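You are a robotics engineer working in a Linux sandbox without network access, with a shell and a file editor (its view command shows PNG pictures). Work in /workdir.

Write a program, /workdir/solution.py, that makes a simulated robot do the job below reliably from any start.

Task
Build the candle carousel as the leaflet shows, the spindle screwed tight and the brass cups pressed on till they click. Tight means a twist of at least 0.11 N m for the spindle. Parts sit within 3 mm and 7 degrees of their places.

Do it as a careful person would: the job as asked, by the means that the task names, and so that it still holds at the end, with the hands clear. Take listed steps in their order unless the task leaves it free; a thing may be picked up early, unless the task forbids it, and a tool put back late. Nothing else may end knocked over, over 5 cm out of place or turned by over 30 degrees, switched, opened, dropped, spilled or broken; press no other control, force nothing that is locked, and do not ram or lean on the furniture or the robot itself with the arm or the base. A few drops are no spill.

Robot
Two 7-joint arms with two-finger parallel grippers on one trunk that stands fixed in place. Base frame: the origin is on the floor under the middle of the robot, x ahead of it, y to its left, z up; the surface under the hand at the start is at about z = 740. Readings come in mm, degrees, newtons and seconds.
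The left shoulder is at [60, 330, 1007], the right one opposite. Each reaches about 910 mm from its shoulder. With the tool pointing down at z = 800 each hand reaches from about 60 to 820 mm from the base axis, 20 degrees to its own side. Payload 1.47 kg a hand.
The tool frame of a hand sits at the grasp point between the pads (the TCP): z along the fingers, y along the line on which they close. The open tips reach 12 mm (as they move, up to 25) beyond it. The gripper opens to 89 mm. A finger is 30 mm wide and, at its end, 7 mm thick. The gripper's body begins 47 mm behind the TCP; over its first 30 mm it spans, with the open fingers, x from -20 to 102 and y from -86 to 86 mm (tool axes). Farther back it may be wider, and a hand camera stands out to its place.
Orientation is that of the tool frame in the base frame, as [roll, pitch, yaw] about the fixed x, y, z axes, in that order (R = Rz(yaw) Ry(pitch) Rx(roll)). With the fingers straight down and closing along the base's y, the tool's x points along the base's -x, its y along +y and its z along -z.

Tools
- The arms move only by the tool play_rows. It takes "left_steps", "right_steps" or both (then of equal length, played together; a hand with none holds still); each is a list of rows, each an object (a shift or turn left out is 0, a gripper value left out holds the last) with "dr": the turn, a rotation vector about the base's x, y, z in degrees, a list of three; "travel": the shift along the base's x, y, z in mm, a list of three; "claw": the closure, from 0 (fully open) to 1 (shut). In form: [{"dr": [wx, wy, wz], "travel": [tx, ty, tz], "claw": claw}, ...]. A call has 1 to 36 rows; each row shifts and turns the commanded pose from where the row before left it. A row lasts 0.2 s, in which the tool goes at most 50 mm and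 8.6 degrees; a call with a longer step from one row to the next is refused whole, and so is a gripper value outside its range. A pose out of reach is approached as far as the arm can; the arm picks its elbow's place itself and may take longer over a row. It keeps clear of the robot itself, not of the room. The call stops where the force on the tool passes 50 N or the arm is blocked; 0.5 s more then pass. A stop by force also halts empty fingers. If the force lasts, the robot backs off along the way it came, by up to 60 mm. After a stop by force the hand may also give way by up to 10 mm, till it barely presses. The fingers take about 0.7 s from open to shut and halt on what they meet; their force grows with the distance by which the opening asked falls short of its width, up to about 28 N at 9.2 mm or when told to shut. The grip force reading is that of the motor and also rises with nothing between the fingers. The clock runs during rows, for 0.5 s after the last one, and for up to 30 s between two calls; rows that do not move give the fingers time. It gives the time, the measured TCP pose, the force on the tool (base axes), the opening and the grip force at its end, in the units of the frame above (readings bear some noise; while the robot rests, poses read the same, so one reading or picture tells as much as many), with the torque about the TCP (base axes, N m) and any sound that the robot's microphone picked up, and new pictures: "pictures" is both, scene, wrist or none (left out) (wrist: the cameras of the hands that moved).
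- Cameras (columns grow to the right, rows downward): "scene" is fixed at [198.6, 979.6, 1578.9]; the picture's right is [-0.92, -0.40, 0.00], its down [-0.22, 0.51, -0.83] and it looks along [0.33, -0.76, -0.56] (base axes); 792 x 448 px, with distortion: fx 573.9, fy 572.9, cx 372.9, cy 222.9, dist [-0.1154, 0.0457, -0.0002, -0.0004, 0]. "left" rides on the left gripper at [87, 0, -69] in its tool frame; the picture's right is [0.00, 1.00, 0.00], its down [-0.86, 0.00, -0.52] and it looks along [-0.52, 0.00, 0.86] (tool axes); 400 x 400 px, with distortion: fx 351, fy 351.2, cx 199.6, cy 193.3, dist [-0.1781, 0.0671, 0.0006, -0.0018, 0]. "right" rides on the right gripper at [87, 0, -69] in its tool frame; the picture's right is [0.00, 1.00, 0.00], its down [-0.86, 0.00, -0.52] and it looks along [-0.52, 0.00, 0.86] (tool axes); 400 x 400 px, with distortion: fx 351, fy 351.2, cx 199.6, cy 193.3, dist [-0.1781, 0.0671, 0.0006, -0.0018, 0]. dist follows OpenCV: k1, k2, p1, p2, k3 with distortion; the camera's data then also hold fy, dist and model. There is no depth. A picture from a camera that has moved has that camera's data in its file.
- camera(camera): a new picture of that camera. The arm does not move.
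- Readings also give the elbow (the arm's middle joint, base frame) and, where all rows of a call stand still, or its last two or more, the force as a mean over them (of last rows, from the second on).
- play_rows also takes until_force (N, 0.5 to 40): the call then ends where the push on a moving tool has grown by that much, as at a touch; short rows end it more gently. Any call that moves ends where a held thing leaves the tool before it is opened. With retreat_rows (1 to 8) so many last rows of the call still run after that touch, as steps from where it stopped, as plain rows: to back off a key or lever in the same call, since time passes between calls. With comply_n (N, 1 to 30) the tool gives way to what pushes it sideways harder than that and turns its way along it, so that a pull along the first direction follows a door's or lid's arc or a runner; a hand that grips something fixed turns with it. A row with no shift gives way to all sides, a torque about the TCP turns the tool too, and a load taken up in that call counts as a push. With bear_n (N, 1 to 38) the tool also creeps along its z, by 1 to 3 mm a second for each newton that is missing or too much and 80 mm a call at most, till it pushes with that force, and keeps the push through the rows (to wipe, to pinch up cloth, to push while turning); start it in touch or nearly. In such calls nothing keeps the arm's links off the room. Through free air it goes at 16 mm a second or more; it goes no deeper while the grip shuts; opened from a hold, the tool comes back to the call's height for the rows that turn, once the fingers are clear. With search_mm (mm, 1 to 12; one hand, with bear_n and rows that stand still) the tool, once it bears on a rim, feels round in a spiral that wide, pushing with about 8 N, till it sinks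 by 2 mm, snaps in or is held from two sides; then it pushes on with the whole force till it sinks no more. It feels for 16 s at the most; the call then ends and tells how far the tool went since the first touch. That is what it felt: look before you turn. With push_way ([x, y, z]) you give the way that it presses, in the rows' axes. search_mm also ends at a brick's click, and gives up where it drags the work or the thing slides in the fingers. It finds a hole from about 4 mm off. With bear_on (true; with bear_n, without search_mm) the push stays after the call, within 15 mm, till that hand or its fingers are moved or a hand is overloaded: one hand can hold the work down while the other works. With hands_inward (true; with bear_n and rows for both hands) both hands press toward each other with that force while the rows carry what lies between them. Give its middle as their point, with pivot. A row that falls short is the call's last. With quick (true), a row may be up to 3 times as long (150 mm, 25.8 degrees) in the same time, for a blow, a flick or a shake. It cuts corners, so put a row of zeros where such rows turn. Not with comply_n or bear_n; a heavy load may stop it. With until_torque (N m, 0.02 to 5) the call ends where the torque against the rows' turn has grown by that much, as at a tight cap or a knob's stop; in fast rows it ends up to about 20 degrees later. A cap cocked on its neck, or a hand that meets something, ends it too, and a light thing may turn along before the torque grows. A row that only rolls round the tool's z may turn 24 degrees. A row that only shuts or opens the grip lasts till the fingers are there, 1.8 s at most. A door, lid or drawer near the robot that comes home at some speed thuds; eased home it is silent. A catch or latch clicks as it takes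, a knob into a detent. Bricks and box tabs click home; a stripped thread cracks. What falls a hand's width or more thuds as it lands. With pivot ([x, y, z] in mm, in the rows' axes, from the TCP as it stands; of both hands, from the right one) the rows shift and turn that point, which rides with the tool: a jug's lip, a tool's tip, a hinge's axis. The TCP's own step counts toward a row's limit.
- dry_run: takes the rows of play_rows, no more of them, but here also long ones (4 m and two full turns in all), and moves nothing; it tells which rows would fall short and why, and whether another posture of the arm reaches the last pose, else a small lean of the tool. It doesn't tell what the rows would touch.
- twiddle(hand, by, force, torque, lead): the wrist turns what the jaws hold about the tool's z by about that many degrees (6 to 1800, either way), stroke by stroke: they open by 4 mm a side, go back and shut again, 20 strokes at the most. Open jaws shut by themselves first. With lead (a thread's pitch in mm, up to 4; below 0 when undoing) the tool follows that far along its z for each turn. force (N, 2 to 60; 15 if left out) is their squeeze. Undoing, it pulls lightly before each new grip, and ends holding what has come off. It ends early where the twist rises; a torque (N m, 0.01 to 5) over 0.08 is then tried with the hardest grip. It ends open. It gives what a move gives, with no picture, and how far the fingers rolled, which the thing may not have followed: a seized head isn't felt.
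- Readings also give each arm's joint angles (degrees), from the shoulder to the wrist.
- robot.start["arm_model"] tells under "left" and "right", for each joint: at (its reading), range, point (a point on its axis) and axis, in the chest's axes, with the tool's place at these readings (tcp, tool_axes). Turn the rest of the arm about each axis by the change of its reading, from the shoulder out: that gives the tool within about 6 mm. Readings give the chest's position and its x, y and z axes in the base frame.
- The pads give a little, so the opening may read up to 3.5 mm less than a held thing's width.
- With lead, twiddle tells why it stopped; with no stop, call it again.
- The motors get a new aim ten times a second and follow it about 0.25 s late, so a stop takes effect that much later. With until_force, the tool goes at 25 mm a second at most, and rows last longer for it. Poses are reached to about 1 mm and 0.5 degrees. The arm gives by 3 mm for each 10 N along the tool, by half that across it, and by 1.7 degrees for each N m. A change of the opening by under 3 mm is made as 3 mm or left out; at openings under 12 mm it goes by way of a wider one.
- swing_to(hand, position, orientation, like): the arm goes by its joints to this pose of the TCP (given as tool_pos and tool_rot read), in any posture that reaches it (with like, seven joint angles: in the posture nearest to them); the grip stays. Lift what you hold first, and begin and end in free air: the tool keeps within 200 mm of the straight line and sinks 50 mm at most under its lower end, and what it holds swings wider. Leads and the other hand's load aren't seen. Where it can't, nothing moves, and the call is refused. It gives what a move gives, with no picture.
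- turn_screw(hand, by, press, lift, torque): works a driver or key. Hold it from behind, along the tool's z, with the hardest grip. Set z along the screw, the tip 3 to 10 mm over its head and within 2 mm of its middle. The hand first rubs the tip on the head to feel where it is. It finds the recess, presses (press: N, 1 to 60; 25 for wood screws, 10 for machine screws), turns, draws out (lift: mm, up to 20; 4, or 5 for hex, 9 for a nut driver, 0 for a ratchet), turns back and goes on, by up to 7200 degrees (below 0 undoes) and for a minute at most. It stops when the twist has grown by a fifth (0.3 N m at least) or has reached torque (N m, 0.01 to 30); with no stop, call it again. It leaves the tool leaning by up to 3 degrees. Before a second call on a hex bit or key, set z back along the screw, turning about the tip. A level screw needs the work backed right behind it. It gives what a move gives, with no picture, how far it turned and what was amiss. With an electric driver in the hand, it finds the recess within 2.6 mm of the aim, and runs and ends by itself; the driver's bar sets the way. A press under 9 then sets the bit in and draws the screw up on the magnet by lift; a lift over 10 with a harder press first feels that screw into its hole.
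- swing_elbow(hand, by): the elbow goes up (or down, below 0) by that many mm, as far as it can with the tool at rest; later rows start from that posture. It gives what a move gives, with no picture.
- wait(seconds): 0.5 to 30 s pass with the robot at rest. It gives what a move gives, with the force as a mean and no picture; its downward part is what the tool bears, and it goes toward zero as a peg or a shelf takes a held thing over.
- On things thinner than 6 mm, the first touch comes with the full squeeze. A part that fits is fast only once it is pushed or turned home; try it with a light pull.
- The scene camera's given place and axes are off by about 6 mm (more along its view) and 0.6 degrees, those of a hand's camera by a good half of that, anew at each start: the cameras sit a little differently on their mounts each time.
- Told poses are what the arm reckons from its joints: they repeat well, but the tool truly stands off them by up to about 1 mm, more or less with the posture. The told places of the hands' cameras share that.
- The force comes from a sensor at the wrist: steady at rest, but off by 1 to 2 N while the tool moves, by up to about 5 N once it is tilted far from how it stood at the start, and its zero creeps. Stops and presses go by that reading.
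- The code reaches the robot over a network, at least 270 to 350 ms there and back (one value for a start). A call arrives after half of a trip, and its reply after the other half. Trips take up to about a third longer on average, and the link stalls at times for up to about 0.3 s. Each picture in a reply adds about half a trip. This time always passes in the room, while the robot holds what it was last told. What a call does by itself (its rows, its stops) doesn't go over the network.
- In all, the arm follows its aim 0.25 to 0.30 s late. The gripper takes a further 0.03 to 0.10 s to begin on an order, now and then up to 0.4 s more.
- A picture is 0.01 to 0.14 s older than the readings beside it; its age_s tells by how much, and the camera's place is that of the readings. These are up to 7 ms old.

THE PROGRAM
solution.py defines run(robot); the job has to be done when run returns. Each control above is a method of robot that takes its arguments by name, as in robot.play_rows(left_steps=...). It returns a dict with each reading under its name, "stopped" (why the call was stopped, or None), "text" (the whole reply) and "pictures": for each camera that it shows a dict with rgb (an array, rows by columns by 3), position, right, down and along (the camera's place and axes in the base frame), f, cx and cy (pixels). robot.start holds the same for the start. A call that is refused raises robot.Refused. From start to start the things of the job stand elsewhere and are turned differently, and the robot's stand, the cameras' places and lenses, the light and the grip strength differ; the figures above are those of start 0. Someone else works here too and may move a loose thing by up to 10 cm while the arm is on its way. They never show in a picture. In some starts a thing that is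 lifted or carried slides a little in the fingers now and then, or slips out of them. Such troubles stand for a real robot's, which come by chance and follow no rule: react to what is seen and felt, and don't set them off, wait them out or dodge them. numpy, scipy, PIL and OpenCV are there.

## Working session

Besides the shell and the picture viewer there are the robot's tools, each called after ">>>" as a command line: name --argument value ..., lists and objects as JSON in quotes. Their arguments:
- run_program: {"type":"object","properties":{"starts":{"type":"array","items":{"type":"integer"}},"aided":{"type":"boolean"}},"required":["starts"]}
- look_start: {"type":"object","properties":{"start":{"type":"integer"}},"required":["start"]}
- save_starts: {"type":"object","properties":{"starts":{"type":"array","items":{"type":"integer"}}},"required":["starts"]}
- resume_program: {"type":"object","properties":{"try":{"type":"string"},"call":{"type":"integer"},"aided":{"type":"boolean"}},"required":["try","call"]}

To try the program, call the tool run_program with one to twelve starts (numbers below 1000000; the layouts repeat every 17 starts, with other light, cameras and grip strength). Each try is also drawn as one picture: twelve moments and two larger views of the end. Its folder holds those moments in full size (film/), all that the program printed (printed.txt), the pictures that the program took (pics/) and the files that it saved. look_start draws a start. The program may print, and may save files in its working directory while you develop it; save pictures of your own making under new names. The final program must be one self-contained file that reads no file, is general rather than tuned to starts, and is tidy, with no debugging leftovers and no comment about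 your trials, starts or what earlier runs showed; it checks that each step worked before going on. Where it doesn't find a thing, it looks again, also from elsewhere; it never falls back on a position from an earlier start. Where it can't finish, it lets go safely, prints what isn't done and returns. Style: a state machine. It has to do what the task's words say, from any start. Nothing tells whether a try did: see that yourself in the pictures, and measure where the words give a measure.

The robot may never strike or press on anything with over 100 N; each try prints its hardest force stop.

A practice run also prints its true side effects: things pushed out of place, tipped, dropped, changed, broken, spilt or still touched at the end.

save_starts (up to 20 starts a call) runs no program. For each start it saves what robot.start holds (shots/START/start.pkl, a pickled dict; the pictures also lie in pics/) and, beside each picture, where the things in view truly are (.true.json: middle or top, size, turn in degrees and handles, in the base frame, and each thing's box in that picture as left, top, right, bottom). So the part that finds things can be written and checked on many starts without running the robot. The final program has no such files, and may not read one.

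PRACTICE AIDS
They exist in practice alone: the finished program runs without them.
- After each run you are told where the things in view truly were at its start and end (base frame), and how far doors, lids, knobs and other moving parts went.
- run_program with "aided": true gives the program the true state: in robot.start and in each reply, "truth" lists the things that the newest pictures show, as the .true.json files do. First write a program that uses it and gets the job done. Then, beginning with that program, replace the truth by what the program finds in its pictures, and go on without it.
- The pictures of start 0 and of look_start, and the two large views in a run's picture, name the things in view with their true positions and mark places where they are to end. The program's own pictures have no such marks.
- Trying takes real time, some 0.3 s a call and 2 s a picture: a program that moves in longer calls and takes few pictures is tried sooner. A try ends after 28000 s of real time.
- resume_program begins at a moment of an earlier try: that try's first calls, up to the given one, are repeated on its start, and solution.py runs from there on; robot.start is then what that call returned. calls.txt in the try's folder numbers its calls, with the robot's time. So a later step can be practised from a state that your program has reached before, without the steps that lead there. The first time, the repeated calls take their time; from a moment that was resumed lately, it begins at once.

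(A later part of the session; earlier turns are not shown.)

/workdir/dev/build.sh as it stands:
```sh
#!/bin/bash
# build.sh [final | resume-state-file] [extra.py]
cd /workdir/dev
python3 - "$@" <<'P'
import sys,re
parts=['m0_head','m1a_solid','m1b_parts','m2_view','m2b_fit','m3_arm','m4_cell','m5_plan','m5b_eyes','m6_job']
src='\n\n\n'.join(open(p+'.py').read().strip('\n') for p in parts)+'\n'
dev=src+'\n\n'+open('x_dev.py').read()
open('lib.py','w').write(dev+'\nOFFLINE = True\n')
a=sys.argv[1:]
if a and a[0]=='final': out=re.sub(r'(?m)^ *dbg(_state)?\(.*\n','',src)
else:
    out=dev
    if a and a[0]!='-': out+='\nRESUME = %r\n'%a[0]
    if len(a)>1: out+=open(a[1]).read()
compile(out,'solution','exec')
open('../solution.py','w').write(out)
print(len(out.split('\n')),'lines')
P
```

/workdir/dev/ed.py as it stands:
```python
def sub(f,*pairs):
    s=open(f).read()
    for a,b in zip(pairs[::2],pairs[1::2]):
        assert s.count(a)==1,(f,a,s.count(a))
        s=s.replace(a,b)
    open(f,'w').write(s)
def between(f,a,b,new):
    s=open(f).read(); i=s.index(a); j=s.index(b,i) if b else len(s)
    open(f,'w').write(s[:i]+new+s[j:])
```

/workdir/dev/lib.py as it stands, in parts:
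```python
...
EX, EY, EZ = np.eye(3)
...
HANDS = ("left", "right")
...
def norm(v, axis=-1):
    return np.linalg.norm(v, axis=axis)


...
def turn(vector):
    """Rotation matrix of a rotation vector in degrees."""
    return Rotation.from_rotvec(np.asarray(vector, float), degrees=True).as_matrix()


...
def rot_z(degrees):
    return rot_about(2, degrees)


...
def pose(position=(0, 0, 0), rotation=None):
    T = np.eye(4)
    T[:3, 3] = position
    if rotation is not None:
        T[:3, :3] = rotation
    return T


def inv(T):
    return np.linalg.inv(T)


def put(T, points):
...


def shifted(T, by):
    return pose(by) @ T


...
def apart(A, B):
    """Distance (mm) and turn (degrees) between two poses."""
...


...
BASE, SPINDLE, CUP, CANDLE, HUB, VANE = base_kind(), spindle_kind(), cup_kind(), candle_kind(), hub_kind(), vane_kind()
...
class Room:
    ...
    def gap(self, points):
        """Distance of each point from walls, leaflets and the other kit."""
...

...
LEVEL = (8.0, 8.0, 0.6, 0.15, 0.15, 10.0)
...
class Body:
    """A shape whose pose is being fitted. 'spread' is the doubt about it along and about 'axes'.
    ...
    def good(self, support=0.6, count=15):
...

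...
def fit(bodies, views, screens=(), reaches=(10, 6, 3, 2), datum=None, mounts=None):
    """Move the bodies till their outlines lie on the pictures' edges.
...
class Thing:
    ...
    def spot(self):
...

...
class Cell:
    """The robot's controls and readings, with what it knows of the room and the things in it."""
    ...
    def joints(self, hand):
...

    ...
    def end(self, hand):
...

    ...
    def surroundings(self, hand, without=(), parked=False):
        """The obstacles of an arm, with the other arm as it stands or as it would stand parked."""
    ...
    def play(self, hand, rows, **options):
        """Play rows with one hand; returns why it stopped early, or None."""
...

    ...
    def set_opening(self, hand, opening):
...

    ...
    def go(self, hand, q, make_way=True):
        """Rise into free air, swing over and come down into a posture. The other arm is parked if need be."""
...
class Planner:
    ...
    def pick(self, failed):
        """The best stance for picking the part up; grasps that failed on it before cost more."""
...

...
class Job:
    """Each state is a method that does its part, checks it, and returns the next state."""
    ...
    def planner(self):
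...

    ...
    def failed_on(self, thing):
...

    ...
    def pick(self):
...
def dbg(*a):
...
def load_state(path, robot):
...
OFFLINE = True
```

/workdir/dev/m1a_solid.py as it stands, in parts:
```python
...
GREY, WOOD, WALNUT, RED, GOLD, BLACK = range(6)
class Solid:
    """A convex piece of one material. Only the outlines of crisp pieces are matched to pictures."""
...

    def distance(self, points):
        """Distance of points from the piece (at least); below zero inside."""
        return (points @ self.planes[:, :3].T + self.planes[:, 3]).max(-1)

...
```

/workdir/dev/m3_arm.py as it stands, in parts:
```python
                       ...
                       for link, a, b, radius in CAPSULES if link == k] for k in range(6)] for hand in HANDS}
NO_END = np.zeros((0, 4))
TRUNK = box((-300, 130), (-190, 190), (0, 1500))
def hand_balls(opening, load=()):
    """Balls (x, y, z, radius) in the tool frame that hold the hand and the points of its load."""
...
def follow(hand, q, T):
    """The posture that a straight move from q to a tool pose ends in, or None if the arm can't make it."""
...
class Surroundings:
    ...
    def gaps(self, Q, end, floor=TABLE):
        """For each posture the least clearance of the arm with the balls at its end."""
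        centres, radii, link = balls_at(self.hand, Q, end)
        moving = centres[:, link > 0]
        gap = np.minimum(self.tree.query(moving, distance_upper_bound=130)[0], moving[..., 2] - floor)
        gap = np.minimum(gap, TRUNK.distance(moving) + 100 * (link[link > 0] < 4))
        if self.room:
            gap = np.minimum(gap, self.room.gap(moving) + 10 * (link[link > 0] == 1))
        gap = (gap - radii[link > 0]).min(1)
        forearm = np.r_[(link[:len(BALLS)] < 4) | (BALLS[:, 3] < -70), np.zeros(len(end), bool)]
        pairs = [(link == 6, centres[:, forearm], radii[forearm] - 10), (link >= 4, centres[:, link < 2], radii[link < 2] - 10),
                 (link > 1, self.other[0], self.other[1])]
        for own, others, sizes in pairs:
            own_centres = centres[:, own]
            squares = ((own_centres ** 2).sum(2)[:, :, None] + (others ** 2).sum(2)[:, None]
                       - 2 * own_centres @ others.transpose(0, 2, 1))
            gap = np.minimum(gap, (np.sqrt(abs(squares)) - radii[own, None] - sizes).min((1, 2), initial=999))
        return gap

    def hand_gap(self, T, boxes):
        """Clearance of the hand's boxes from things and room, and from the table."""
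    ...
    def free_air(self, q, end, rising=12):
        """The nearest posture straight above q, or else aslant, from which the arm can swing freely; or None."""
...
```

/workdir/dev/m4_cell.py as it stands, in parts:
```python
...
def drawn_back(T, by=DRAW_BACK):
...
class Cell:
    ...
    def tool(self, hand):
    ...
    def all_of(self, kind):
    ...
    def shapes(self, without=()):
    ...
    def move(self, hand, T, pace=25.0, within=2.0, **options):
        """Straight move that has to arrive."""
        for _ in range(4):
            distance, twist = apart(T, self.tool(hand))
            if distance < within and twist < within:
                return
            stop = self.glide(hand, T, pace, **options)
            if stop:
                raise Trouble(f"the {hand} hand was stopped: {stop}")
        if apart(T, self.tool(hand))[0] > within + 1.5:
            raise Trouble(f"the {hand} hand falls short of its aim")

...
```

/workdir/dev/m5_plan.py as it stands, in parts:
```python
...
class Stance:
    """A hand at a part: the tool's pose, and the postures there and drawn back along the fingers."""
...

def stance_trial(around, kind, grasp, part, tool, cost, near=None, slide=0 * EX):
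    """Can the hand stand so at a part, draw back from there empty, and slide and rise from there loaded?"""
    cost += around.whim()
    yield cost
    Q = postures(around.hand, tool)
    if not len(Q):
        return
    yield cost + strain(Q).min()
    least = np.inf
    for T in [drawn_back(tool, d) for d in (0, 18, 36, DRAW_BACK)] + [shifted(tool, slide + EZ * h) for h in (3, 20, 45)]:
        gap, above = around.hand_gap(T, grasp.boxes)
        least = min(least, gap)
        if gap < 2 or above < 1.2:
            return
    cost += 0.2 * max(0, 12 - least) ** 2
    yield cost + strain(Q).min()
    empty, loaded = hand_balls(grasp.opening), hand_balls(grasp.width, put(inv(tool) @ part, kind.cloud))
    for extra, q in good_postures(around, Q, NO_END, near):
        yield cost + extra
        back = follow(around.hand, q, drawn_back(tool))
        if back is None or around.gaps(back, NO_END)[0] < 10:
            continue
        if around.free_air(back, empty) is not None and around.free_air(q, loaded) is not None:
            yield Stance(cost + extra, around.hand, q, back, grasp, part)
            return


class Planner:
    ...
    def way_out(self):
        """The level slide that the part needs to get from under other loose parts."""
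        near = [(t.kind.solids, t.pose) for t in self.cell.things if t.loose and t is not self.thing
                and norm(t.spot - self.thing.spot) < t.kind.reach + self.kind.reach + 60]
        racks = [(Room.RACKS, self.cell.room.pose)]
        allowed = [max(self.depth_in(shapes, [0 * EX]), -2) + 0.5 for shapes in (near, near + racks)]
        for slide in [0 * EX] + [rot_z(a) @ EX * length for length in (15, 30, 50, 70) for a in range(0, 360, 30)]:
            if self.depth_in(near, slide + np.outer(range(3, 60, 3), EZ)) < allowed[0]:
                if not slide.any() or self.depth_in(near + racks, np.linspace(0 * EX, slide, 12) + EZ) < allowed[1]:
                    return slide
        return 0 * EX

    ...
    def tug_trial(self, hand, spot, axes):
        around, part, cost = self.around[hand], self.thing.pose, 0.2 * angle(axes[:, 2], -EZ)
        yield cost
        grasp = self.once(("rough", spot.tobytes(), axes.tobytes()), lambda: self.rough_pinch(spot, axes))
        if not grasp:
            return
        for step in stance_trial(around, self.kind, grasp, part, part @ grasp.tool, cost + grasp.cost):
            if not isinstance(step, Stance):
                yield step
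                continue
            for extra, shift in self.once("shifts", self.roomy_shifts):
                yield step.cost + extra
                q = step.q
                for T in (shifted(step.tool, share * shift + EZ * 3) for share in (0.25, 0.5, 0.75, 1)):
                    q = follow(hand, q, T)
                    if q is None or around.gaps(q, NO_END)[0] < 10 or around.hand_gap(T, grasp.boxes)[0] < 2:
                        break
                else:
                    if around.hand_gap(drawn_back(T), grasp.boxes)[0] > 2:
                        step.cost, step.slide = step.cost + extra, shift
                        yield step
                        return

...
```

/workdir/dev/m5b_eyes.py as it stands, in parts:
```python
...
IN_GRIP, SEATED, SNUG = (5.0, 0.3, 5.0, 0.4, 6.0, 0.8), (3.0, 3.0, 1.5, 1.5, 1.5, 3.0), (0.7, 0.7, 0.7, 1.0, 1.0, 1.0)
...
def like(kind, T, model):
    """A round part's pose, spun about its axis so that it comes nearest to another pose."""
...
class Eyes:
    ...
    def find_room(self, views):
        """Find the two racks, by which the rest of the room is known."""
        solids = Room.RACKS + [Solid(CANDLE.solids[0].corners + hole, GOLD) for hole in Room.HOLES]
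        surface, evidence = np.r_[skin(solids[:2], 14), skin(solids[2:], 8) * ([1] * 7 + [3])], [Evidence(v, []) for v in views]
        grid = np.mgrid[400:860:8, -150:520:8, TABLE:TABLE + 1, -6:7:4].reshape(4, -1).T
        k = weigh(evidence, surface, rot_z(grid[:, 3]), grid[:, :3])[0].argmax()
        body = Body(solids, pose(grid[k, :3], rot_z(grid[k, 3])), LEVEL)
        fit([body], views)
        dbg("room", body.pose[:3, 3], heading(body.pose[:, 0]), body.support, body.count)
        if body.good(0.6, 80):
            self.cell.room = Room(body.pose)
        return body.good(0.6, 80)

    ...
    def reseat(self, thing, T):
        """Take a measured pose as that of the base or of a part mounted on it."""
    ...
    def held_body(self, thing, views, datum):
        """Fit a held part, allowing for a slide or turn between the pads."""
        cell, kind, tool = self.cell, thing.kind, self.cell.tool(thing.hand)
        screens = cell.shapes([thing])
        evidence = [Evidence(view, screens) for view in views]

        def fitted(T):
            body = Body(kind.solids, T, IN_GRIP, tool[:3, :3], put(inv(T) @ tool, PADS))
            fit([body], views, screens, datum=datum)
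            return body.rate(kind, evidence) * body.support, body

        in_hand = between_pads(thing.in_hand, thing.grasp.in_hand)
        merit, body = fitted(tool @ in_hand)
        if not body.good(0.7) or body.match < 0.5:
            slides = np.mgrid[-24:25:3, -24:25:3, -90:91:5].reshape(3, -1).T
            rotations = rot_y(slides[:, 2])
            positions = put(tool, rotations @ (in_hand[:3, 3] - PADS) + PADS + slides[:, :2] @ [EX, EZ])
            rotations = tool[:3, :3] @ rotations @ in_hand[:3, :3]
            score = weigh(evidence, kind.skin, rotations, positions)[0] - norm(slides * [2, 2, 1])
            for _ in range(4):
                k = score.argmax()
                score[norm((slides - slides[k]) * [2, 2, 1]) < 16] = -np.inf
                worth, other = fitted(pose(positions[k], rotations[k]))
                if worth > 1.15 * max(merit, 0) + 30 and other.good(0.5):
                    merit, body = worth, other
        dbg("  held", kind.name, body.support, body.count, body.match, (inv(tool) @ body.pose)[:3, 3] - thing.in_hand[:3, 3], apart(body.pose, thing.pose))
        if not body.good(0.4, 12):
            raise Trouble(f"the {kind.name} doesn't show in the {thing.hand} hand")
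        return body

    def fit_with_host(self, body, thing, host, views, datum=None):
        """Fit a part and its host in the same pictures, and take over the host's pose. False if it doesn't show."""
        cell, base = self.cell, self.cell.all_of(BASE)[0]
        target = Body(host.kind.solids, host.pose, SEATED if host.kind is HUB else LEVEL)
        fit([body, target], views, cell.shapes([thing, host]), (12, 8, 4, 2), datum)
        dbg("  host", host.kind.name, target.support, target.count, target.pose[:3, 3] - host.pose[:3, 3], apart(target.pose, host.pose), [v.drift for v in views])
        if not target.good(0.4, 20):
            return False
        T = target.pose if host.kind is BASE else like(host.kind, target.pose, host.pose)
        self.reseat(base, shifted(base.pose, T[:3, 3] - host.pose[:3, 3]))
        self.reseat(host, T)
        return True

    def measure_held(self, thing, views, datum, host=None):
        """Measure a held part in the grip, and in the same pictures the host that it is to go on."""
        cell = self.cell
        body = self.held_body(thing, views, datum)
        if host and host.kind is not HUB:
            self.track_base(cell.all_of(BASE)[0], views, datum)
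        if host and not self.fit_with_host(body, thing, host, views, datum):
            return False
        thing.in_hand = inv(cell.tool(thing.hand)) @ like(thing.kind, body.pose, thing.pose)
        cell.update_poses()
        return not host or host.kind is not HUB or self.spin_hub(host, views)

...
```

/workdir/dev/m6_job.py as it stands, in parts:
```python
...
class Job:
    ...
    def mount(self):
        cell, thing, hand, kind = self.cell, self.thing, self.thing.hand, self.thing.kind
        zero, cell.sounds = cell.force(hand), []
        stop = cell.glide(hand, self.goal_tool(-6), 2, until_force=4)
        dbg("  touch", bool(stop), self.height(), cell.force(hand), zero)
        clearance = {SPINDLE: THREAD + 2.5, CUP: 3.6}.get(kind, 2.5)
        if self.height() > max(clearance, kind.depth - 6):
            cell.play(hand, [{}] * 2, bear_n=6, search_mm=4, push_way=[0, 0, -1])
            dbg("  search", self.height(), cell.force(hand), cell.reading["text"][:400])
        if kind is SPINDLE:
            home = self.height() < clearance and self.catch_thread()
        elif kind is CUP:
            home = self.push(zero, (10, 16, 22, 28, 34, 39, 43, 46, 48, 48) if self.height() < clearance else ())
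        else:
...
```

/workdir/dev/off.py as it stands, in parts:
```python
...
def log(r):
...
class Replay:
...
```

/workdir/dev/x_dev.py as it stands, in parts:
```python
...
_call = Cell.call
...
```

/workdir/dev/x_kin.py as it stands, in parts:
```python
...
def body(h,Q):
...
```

```bash
cd /workdir/dev; python3 ev.py cup | head -1; python3 - <<'E'
from ed import *
between('m5b_eyes.py','    def fit_with_host(','    def measure_held(','''    def fit_with_host(self, body, thing, host, views, datum=None):
        """Fit a part and its host in the same pictures, and take over the host's pose. False if it doesn't show.

        The base and the cups on it count as one body.
        """
        cell, base = self.cell, self.cell.all_of(BASE)[0]
        group = [base] + [cup for cup in cell.all_of(CUP) if cup.host] if host.kind in (BASE, CUP) else [host]
        host = group[0]
        solids = [solid.placed(inv(host.pose) @ member.pose) for member in group for solid in member.kind.solids]
        target = Body(solids, host.pose, SEATED if host.kind is HUB else LEVEL)
        fit([body, target], views, cell.shapes([thing] + group), (12, 8, 4, 2), datum)
        dbg("  host", host.kind.name, target.support, target.count, target.pose[:3, 3] - host.pose[:3, 3], apart(target.pose, host.pose), [v.drift for v in views])
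        if not target.good(0.4, 20):
            return False
        T = target.pose if host.kind is BASE else like(host.kind, target.pose, host.pose)
        self.reseat(base, shifted(base.pose, T[:3, 3] - host.pose[:3, 3]))
        self.reseat(host, T)
        return True

''')
sub('m1a_solid.py','''    def distance(self, points):''','''    def placed(self, T):
        return Solid(put(T, self.corners), self.material, self.crisp)

    def distance(self, points):''')
sub('m5b_eyes.py','Solid(CANDLE.solids[0].corners + hole, GOLD)','CANDLE.solids[0].placed(pose(hole))')
sub('m3_arm.py','''            gap = np.minimum(gap, self.room.gap(moving) + 10 * (link[link > 0] == 1))''','''            gap = np.minimum(gap, self.room.gap(moving) - WALL_MARGIN[link[link > 0]])''',
'''NO_END = np.zeros((0, 4))''','''WALL_MARGIN = np.array([0, -10, 16, 16, 8, 0, 0])
NO_END = np.zeros((0, 4))''')
sub('m5_plan.py','''                    if around.hand_gap(drawn_back(T), grasp.boxes)[0] > 2:
''','''                    if around.hand_gap(drawn_back(T), grasp.boxes)[0] > 2 and gets_away(around, q, drawn_back(T), grasp.opening):
''','''        back = follow(around.hand, q, drawn_back(tool))
        if back is None or around.gaps(back, NO_END)[0] < 10:
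            continue
        if around.free_air(back, empty) is not None and around.free_air(q, loaded) is not None:
            yield Stance(cost + extra, around.hand, q, back, grasp, part)
            return
''','''        if gets_away(around, q, drawn_back(tool), empty) and gets_away(around, q, shifted(tool, slide), loaded):
            yield Stance(cost + extra, around.hand, q, follow(around.hand, q, drawn_back(tool)), grasp, part)
            return
''','''def stance_trial(around,''','''def gets_away(around, q, T, end):
    """Can the arm go straight from a posture to a tool pose, and from there into free air?"""
    q = follow(around.hand, q, T)
    return q is not None and around.gaps(q, NO_END)[0] > 10 and around.free_air(q, end) is not None


def stance_trial(around,''','gets_away(around, q, drawn_back(T), grasp.opening)','gets_away(around, q, drawn_back(T), hand_balls(grasp.opening))',
'for slide in [0 * EX] + [rot_z(a) @ EX * length for length in (15, 30, 50, 70) for a in range(0, 360, 30)]:','for slide in [0 * EX] + [rot_z(a) @ EX * -length for length in (15, 30, 50, 70) for a in sorted(range(-150, 181, 30), key=abs)]:')
sub('m4_cell.py','''        for _ in range(4):
            distance, twist = apart(T, self.tool(hand))
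            if distance < within and twist < within:
                return
''','''        for leeway in (1, 1, 1.3, 1.7, 2.2):
            if max(apart(T, self.tool(hand))) < within * leeway:
                return
''','[0] > within + 1.5:','[0] > 4:')
sub('m6_job.py','CUP: 3.6}.get(kind, 2.5)','CUP: 4.0}.get(kind, 3.5)')
E
./build.sh - x_short.py; python3 ev.py candle;  python3 ev.py cup | head -1; python3 t12.py
```

```text
56 xy median 0.78 p90 1.38 max 1.83 z p90 0.68 max 1.14
2477 lines
63 xy median 0.66 p90 1.08 max 1.60 z p90 0.81 max 1.99
[[-1.10e+00 -1.20e+00 -2.00e-01  3.00e+00  5.01e+02]
 [-2.00e-01  1.40e+00 -9.00e-01  7.00e+00  4.53e+02]
 [-4.00e-01  1.30e+00  1.00e-01  6.00e+00  4.59e+02]
 [ 1.20e+00  2.00e-01  1.00e-01  1.50e+01  4.46e+02]
 [-1.20e+00  0.00e+00  1.00e-01  1.20e+01  3.65e+02]]
56 xy median 0.81 p90 1.35 max 1.98 z p90 0.70 max 1.11
[(454, 'right'), (455, 'left'), (460, 'left'), (461, 'right')]
  held candle 0.72 88 0.69 [-0.27 0.28 0.59] (0.71 0.38)
  host base 0.59 219 [-0.01 0.00 0.11] (0.11 0.97) ([-0.00 -0.00 0.00] [0.71 0.64 -0.14])
```

```bash
cd /workdir/dev; cat > regress.py <<'E'
from off import *
import sys,io,contextlib
for d in sorted(glob.glob('/workdir/runs/%03d_start*'%int(sys.argv[1]))):
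    lines=open(d+'/dbg.txt').read().split('\n'); out=[]
    for i,l in enumerate(lines):
        if l.startswith('== pick') and lines[i+1].startswith('pick '):
            n=int(l.split()[3]); old=float(lines[i+1].split()[3]); job,st=load_state(d+'/state_%04d_pick.pkl'%n,Replay({},0))
            if job.thing.spot[1]>-250: continue
            s=job.planner().pick(job.failed_on(job.thing))
            if not s or abs(s.cost-old)>12: out.append((n,job.thing.kind.name,job.thing.spot[:2].round().tolist(),old,s and round(s.cost)))
    print(d[-8:],out,flush=True)
E
(python3 regress.py 21 > reg.txt 2>&1 &); cat > t13.py <<'E'
from off import *
import re
for d in sorted(glob.glob('/workdir/runs/0[12]*_start*')):
    try: txt=open(d+'/dbg.txt').read()
    except: continue
    if 'slipped' not in txt: continue
    r=(int(d.split('/')[-1][:3]),int(d.split('start')[1])); L=log(r)
    for m in re.finditer(r'Trouble: the (\w+) has slipped.*\n== recover call (\d+)',txt):
        n=int(m.group(2)); 
        if n not in L: continue
        rep=L[n][2]; h=min(HANDS,key=lambda h:rep[h+'_opening']); k=n
        while k>1 and k in L and not (L[k][0]=='play_rows' and (L[k][1].get(h+'_steps') or [{}])[0].get('claw')==1.0): k-=1
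        P=np.array([L[j][2][h+'_tool_pos'] for j in range(k,n+1) if j in L])
        print(r,m.group(1),h,'calls',n-k,'t %.0f'%(rep['t']-L[k][2]['t']),'path %.0f'%norm(np.diff(P,axis=0)).sum(),P[0].round(),P[-1].round(),L[n][0])
    del L
E
python3 t13.py
```

```text
(no output)
```

```bash
cd /workdir/dev; sed -i "s#'/workdir/runs/0\[12\]\*_start\*'#'/workdir/runs/0[12]?_start*'#" t13.py; grep -c slipped ../runs/0[12]?_start*/dbg.txt | grep -v ":0"; grep -A2 "Trouble: the vane has slipped" ../runs/021_start27/dbg.txt | head; sed -i 's/has slipped.\*\\n== recover/has slipped.*\\n+== recover/' t13.py; python3 t13.py
```

```text
../runs/016_start0/dbg.txt:3
../runs/018_start2/dbg.txt:3
../runs/018_start3/dbg.txt:3
../runs/019_start4/dbg.txt:3
../runs/019_start8/dbg.txt:3
../runs/020_start16/dbg.txt:3
../runs/020_start5/dbg.txt:6
../runs/020_start7/dbg.txt:3
../runs/021_start23/dbg.txt:3
../runs/021_start27/dbg.txt:6
../runs/021_start28/dbg.txt:6
<run_path>.Trouble: the vane has slipped out of the fingers

== recover call 569 t 1244 real 1700 cpu 199 vane
--
<run_path>.Trouble: the vane has slipped out of the fingers

== recover call 815 t 1727 real 2263 cpu 284 vaneTraceback (most recent call last):
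  File "/workdir/dev/t13.py", line 11, in <module>
    rep=L[n][2]; h=min(HANDS,key=lambda h:rep[h+'_opening']); k=n
                   ~~~^^^^^^^^^^^^^^^^^^^^^^^^^^^^^^^^^^^^^^
  File "/workdir/dev/t13.py", line 11, in <lambda>
    rep=L[n][2]; h=min(HANDS,key=lambda h:rep[h+'_opening']); k=n
                                          ~~~^^^^^^^^^^^^^^
KeyError: 'left_opening'
```

```bash
cd /workdir/dev; cat > t13.py <<'E'
from off import *
import re
for d in sorted(glob.glob('/workdir/runs/0[12]?_start*')):
    try: txt=open(d+'/dbg.txt').read()
    except: continue
    if 'slipped' not in txt: continue
    r=(int(d.split('/')[-1][:3]),int(d.split('start')[1])); L=log(r)
    for m in re.finditer(r'Trouble: the (\w+) has slipped.*\n+== recover call (\d+)',txt):
        n=int(m.group(2)); k=n
        while k in L and not any((L[k][1].get(h+'_steps') or [{}])[0].get('claw')==1.0 for h in HANDS): k-=1
        if k not in L: continue
        h='left' if 'left_steps' in L[k][1] else 'right'
        js=[j for j in range(k,n+3) if j in L and h+'_tool_pos' in L[j][2]]
        a=[j for j in js if j<=n]; b=[j for j in js if j>n]
        P=np.array([L[j][2][h+'_tool_pos'] for j in a])
        print(r,m.group(1),h,'calls',n-k,'t %.0f'%(L[a[-1]][2]['t']-L[k][2]['t']),'path %.0f'%norm(np.diff(P,axis=0)).sum(),P[0].round(),P[-1].round(),b and np.round(L[b[0]][2][h+'_tool_pos']))
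    del L
E
python3 t13.py; python3 - <<'E'
from ed import *
between('x_dev.py','_call = Cell.call','    extra = [l for','''_call = Cell.call
class _Tap:
    def __init__(s, robot): s.robot, s.Refused = robot, robot.Refused
    def __getattr__(s, control):
        def f(**a):
            reply = getattr(s.robot, control)(**a); _N[0] += 1
            if not OFFLINE:
                with open('log%d.pkl' % (_N[0] // 200), 'ab') as f: _pk.dump((_N[0], control, a, reply), f)
            return reply
        return f
def _logged(self, control, **a):
    robot = self.robot; self.robot = _Tap(robot)
    try: reply = _call(self, control, **a)
    except Refusal as e:
        dbg('   refused', str(e)[:300], a.get('like') and np.array(a['like']), a.get('hand') and self.joints(a['hand']), a.get('position')); raise
    finally: self.robot = robot
''')
E
```

```text
(16, 0) vane left calls 38 t 72 path 2228 [ 398.  191. 1058.] [ 396.  189. 1055.] [ 396.  189. 1055.]
(18, 2) spindle right calls 5 t 8 path 94 [779. -46. 774.] [779. -44. 859.] [ 675. -193.  883.]
(18, 3) vane right calls 0 t 0 path 0 [ 473. -182. 1007.] [ 473. -182. 1007.] [ 354. -303. 1100.]
(19, 4) vane right calls 1 t 2 path 26 [ 478. -122.  773.] [ 477. -122.  799.] [ 478. -122.  859.]
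(19, 8) vane right calls 0 t 0 path 0 [ 732. -170.  796.] [ 732. -170.  796.] [ 732. -170.  820.]
(20, 16) base right calls 0 t 0 path 0 [654.  37. 789.] [654.  37. 789.] [654.  37. 814.]
(20, 5) vane right calls 4 t 9 path 365 [ 315. -119.  773.] [ 449.  -20. 1012.] [638.  28. 948.]
(20, 5) vane right calls 1 t 2 path 25 [ 729. -219.  794.] [ 729. -219.  820.] [ 729. -219.  864.]
(20, 7) cup left calls 1 t 2 path 25 [493.  72. 779.] [492.  72. 804.] [492.  73. 864.]
(21, 23) vane right calls 8 t 15 path 420 [ 687. -281.  781.] [ 502. -297.  843.] [ 502. -297.  784.]
(21, 27) vane right calls 2 t 4 path 72 [ 774. -170.  798.] [ 774. -169.  869.] [ 624.  -32. 1004.]
(21, 27) vane right calls 1 t 2 path 24 [ 717. -469.  773.] [ 718. -470.  798.] [ 718. -470.  857.]
(21, 28) cup right calls 0 t 0 path 0 [378.  37. 778.] [378.  37. 778.] [378.  36. 802.]
(21, 28) vane right calls 2 t 5 path 85 [ 373. -181.  776.] [ 373. -180.  860.] [ 373. -180.  860.]
```

```bash
cd /workdir/dev; cat > x_drop.py <<'E'
PATIENCE = 45
DROPS = {'spindle', 'cup', 'candle', 'hub'}
_bring = Job.bring
def bring(self):
    t = self.thing; cell = self.cell; hand = t.hand
    if t.kind.name in DROPS:
        DROPS.discard(t.kind.name)
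        rng = np.random.default_rng(int(abs(t.spot).sum() * 100))
        for k in range(30):
            T = cell.tool(hand); T = pose(T[:3, 3] + [rng.uniform(-60, 10), rng.uniform(-40, 40), rng.uniform(30, 110)], turn(rng.normal(0, 14, 3)) @ T[:3, :3])
            q = follow(hand, cell.joints(hand), T)
            if q is not None and cell.surroundings(hand).gaps(q, cell.end(hand))[0] > 10:
                try: cell.go(hand, q)
                except NoWay: continue
                break
        dbg('DROP', t.kind.name, t.spot, t.pose[:3, 2])
        cell.set_opening(hand, t.grasp.opening + 10); cell.play(hand, [{}] * 3); cell.set_opening(hand, 0)
    return _bring(self)
Job.bring = bring
E
sleep 100; cat reg.txt; pgrep -f regress.py
```

```text
_start17 []
_start19 []
_start20 []
_start21 []
_start22 []
_start23 []
_start24 []
_start25 []
_start26 []
_start27 []
_start28 []
4392
```

```bash
cd /workdir/dev; ./build.sh - x_drop.py
```

```text
2502 lines
```

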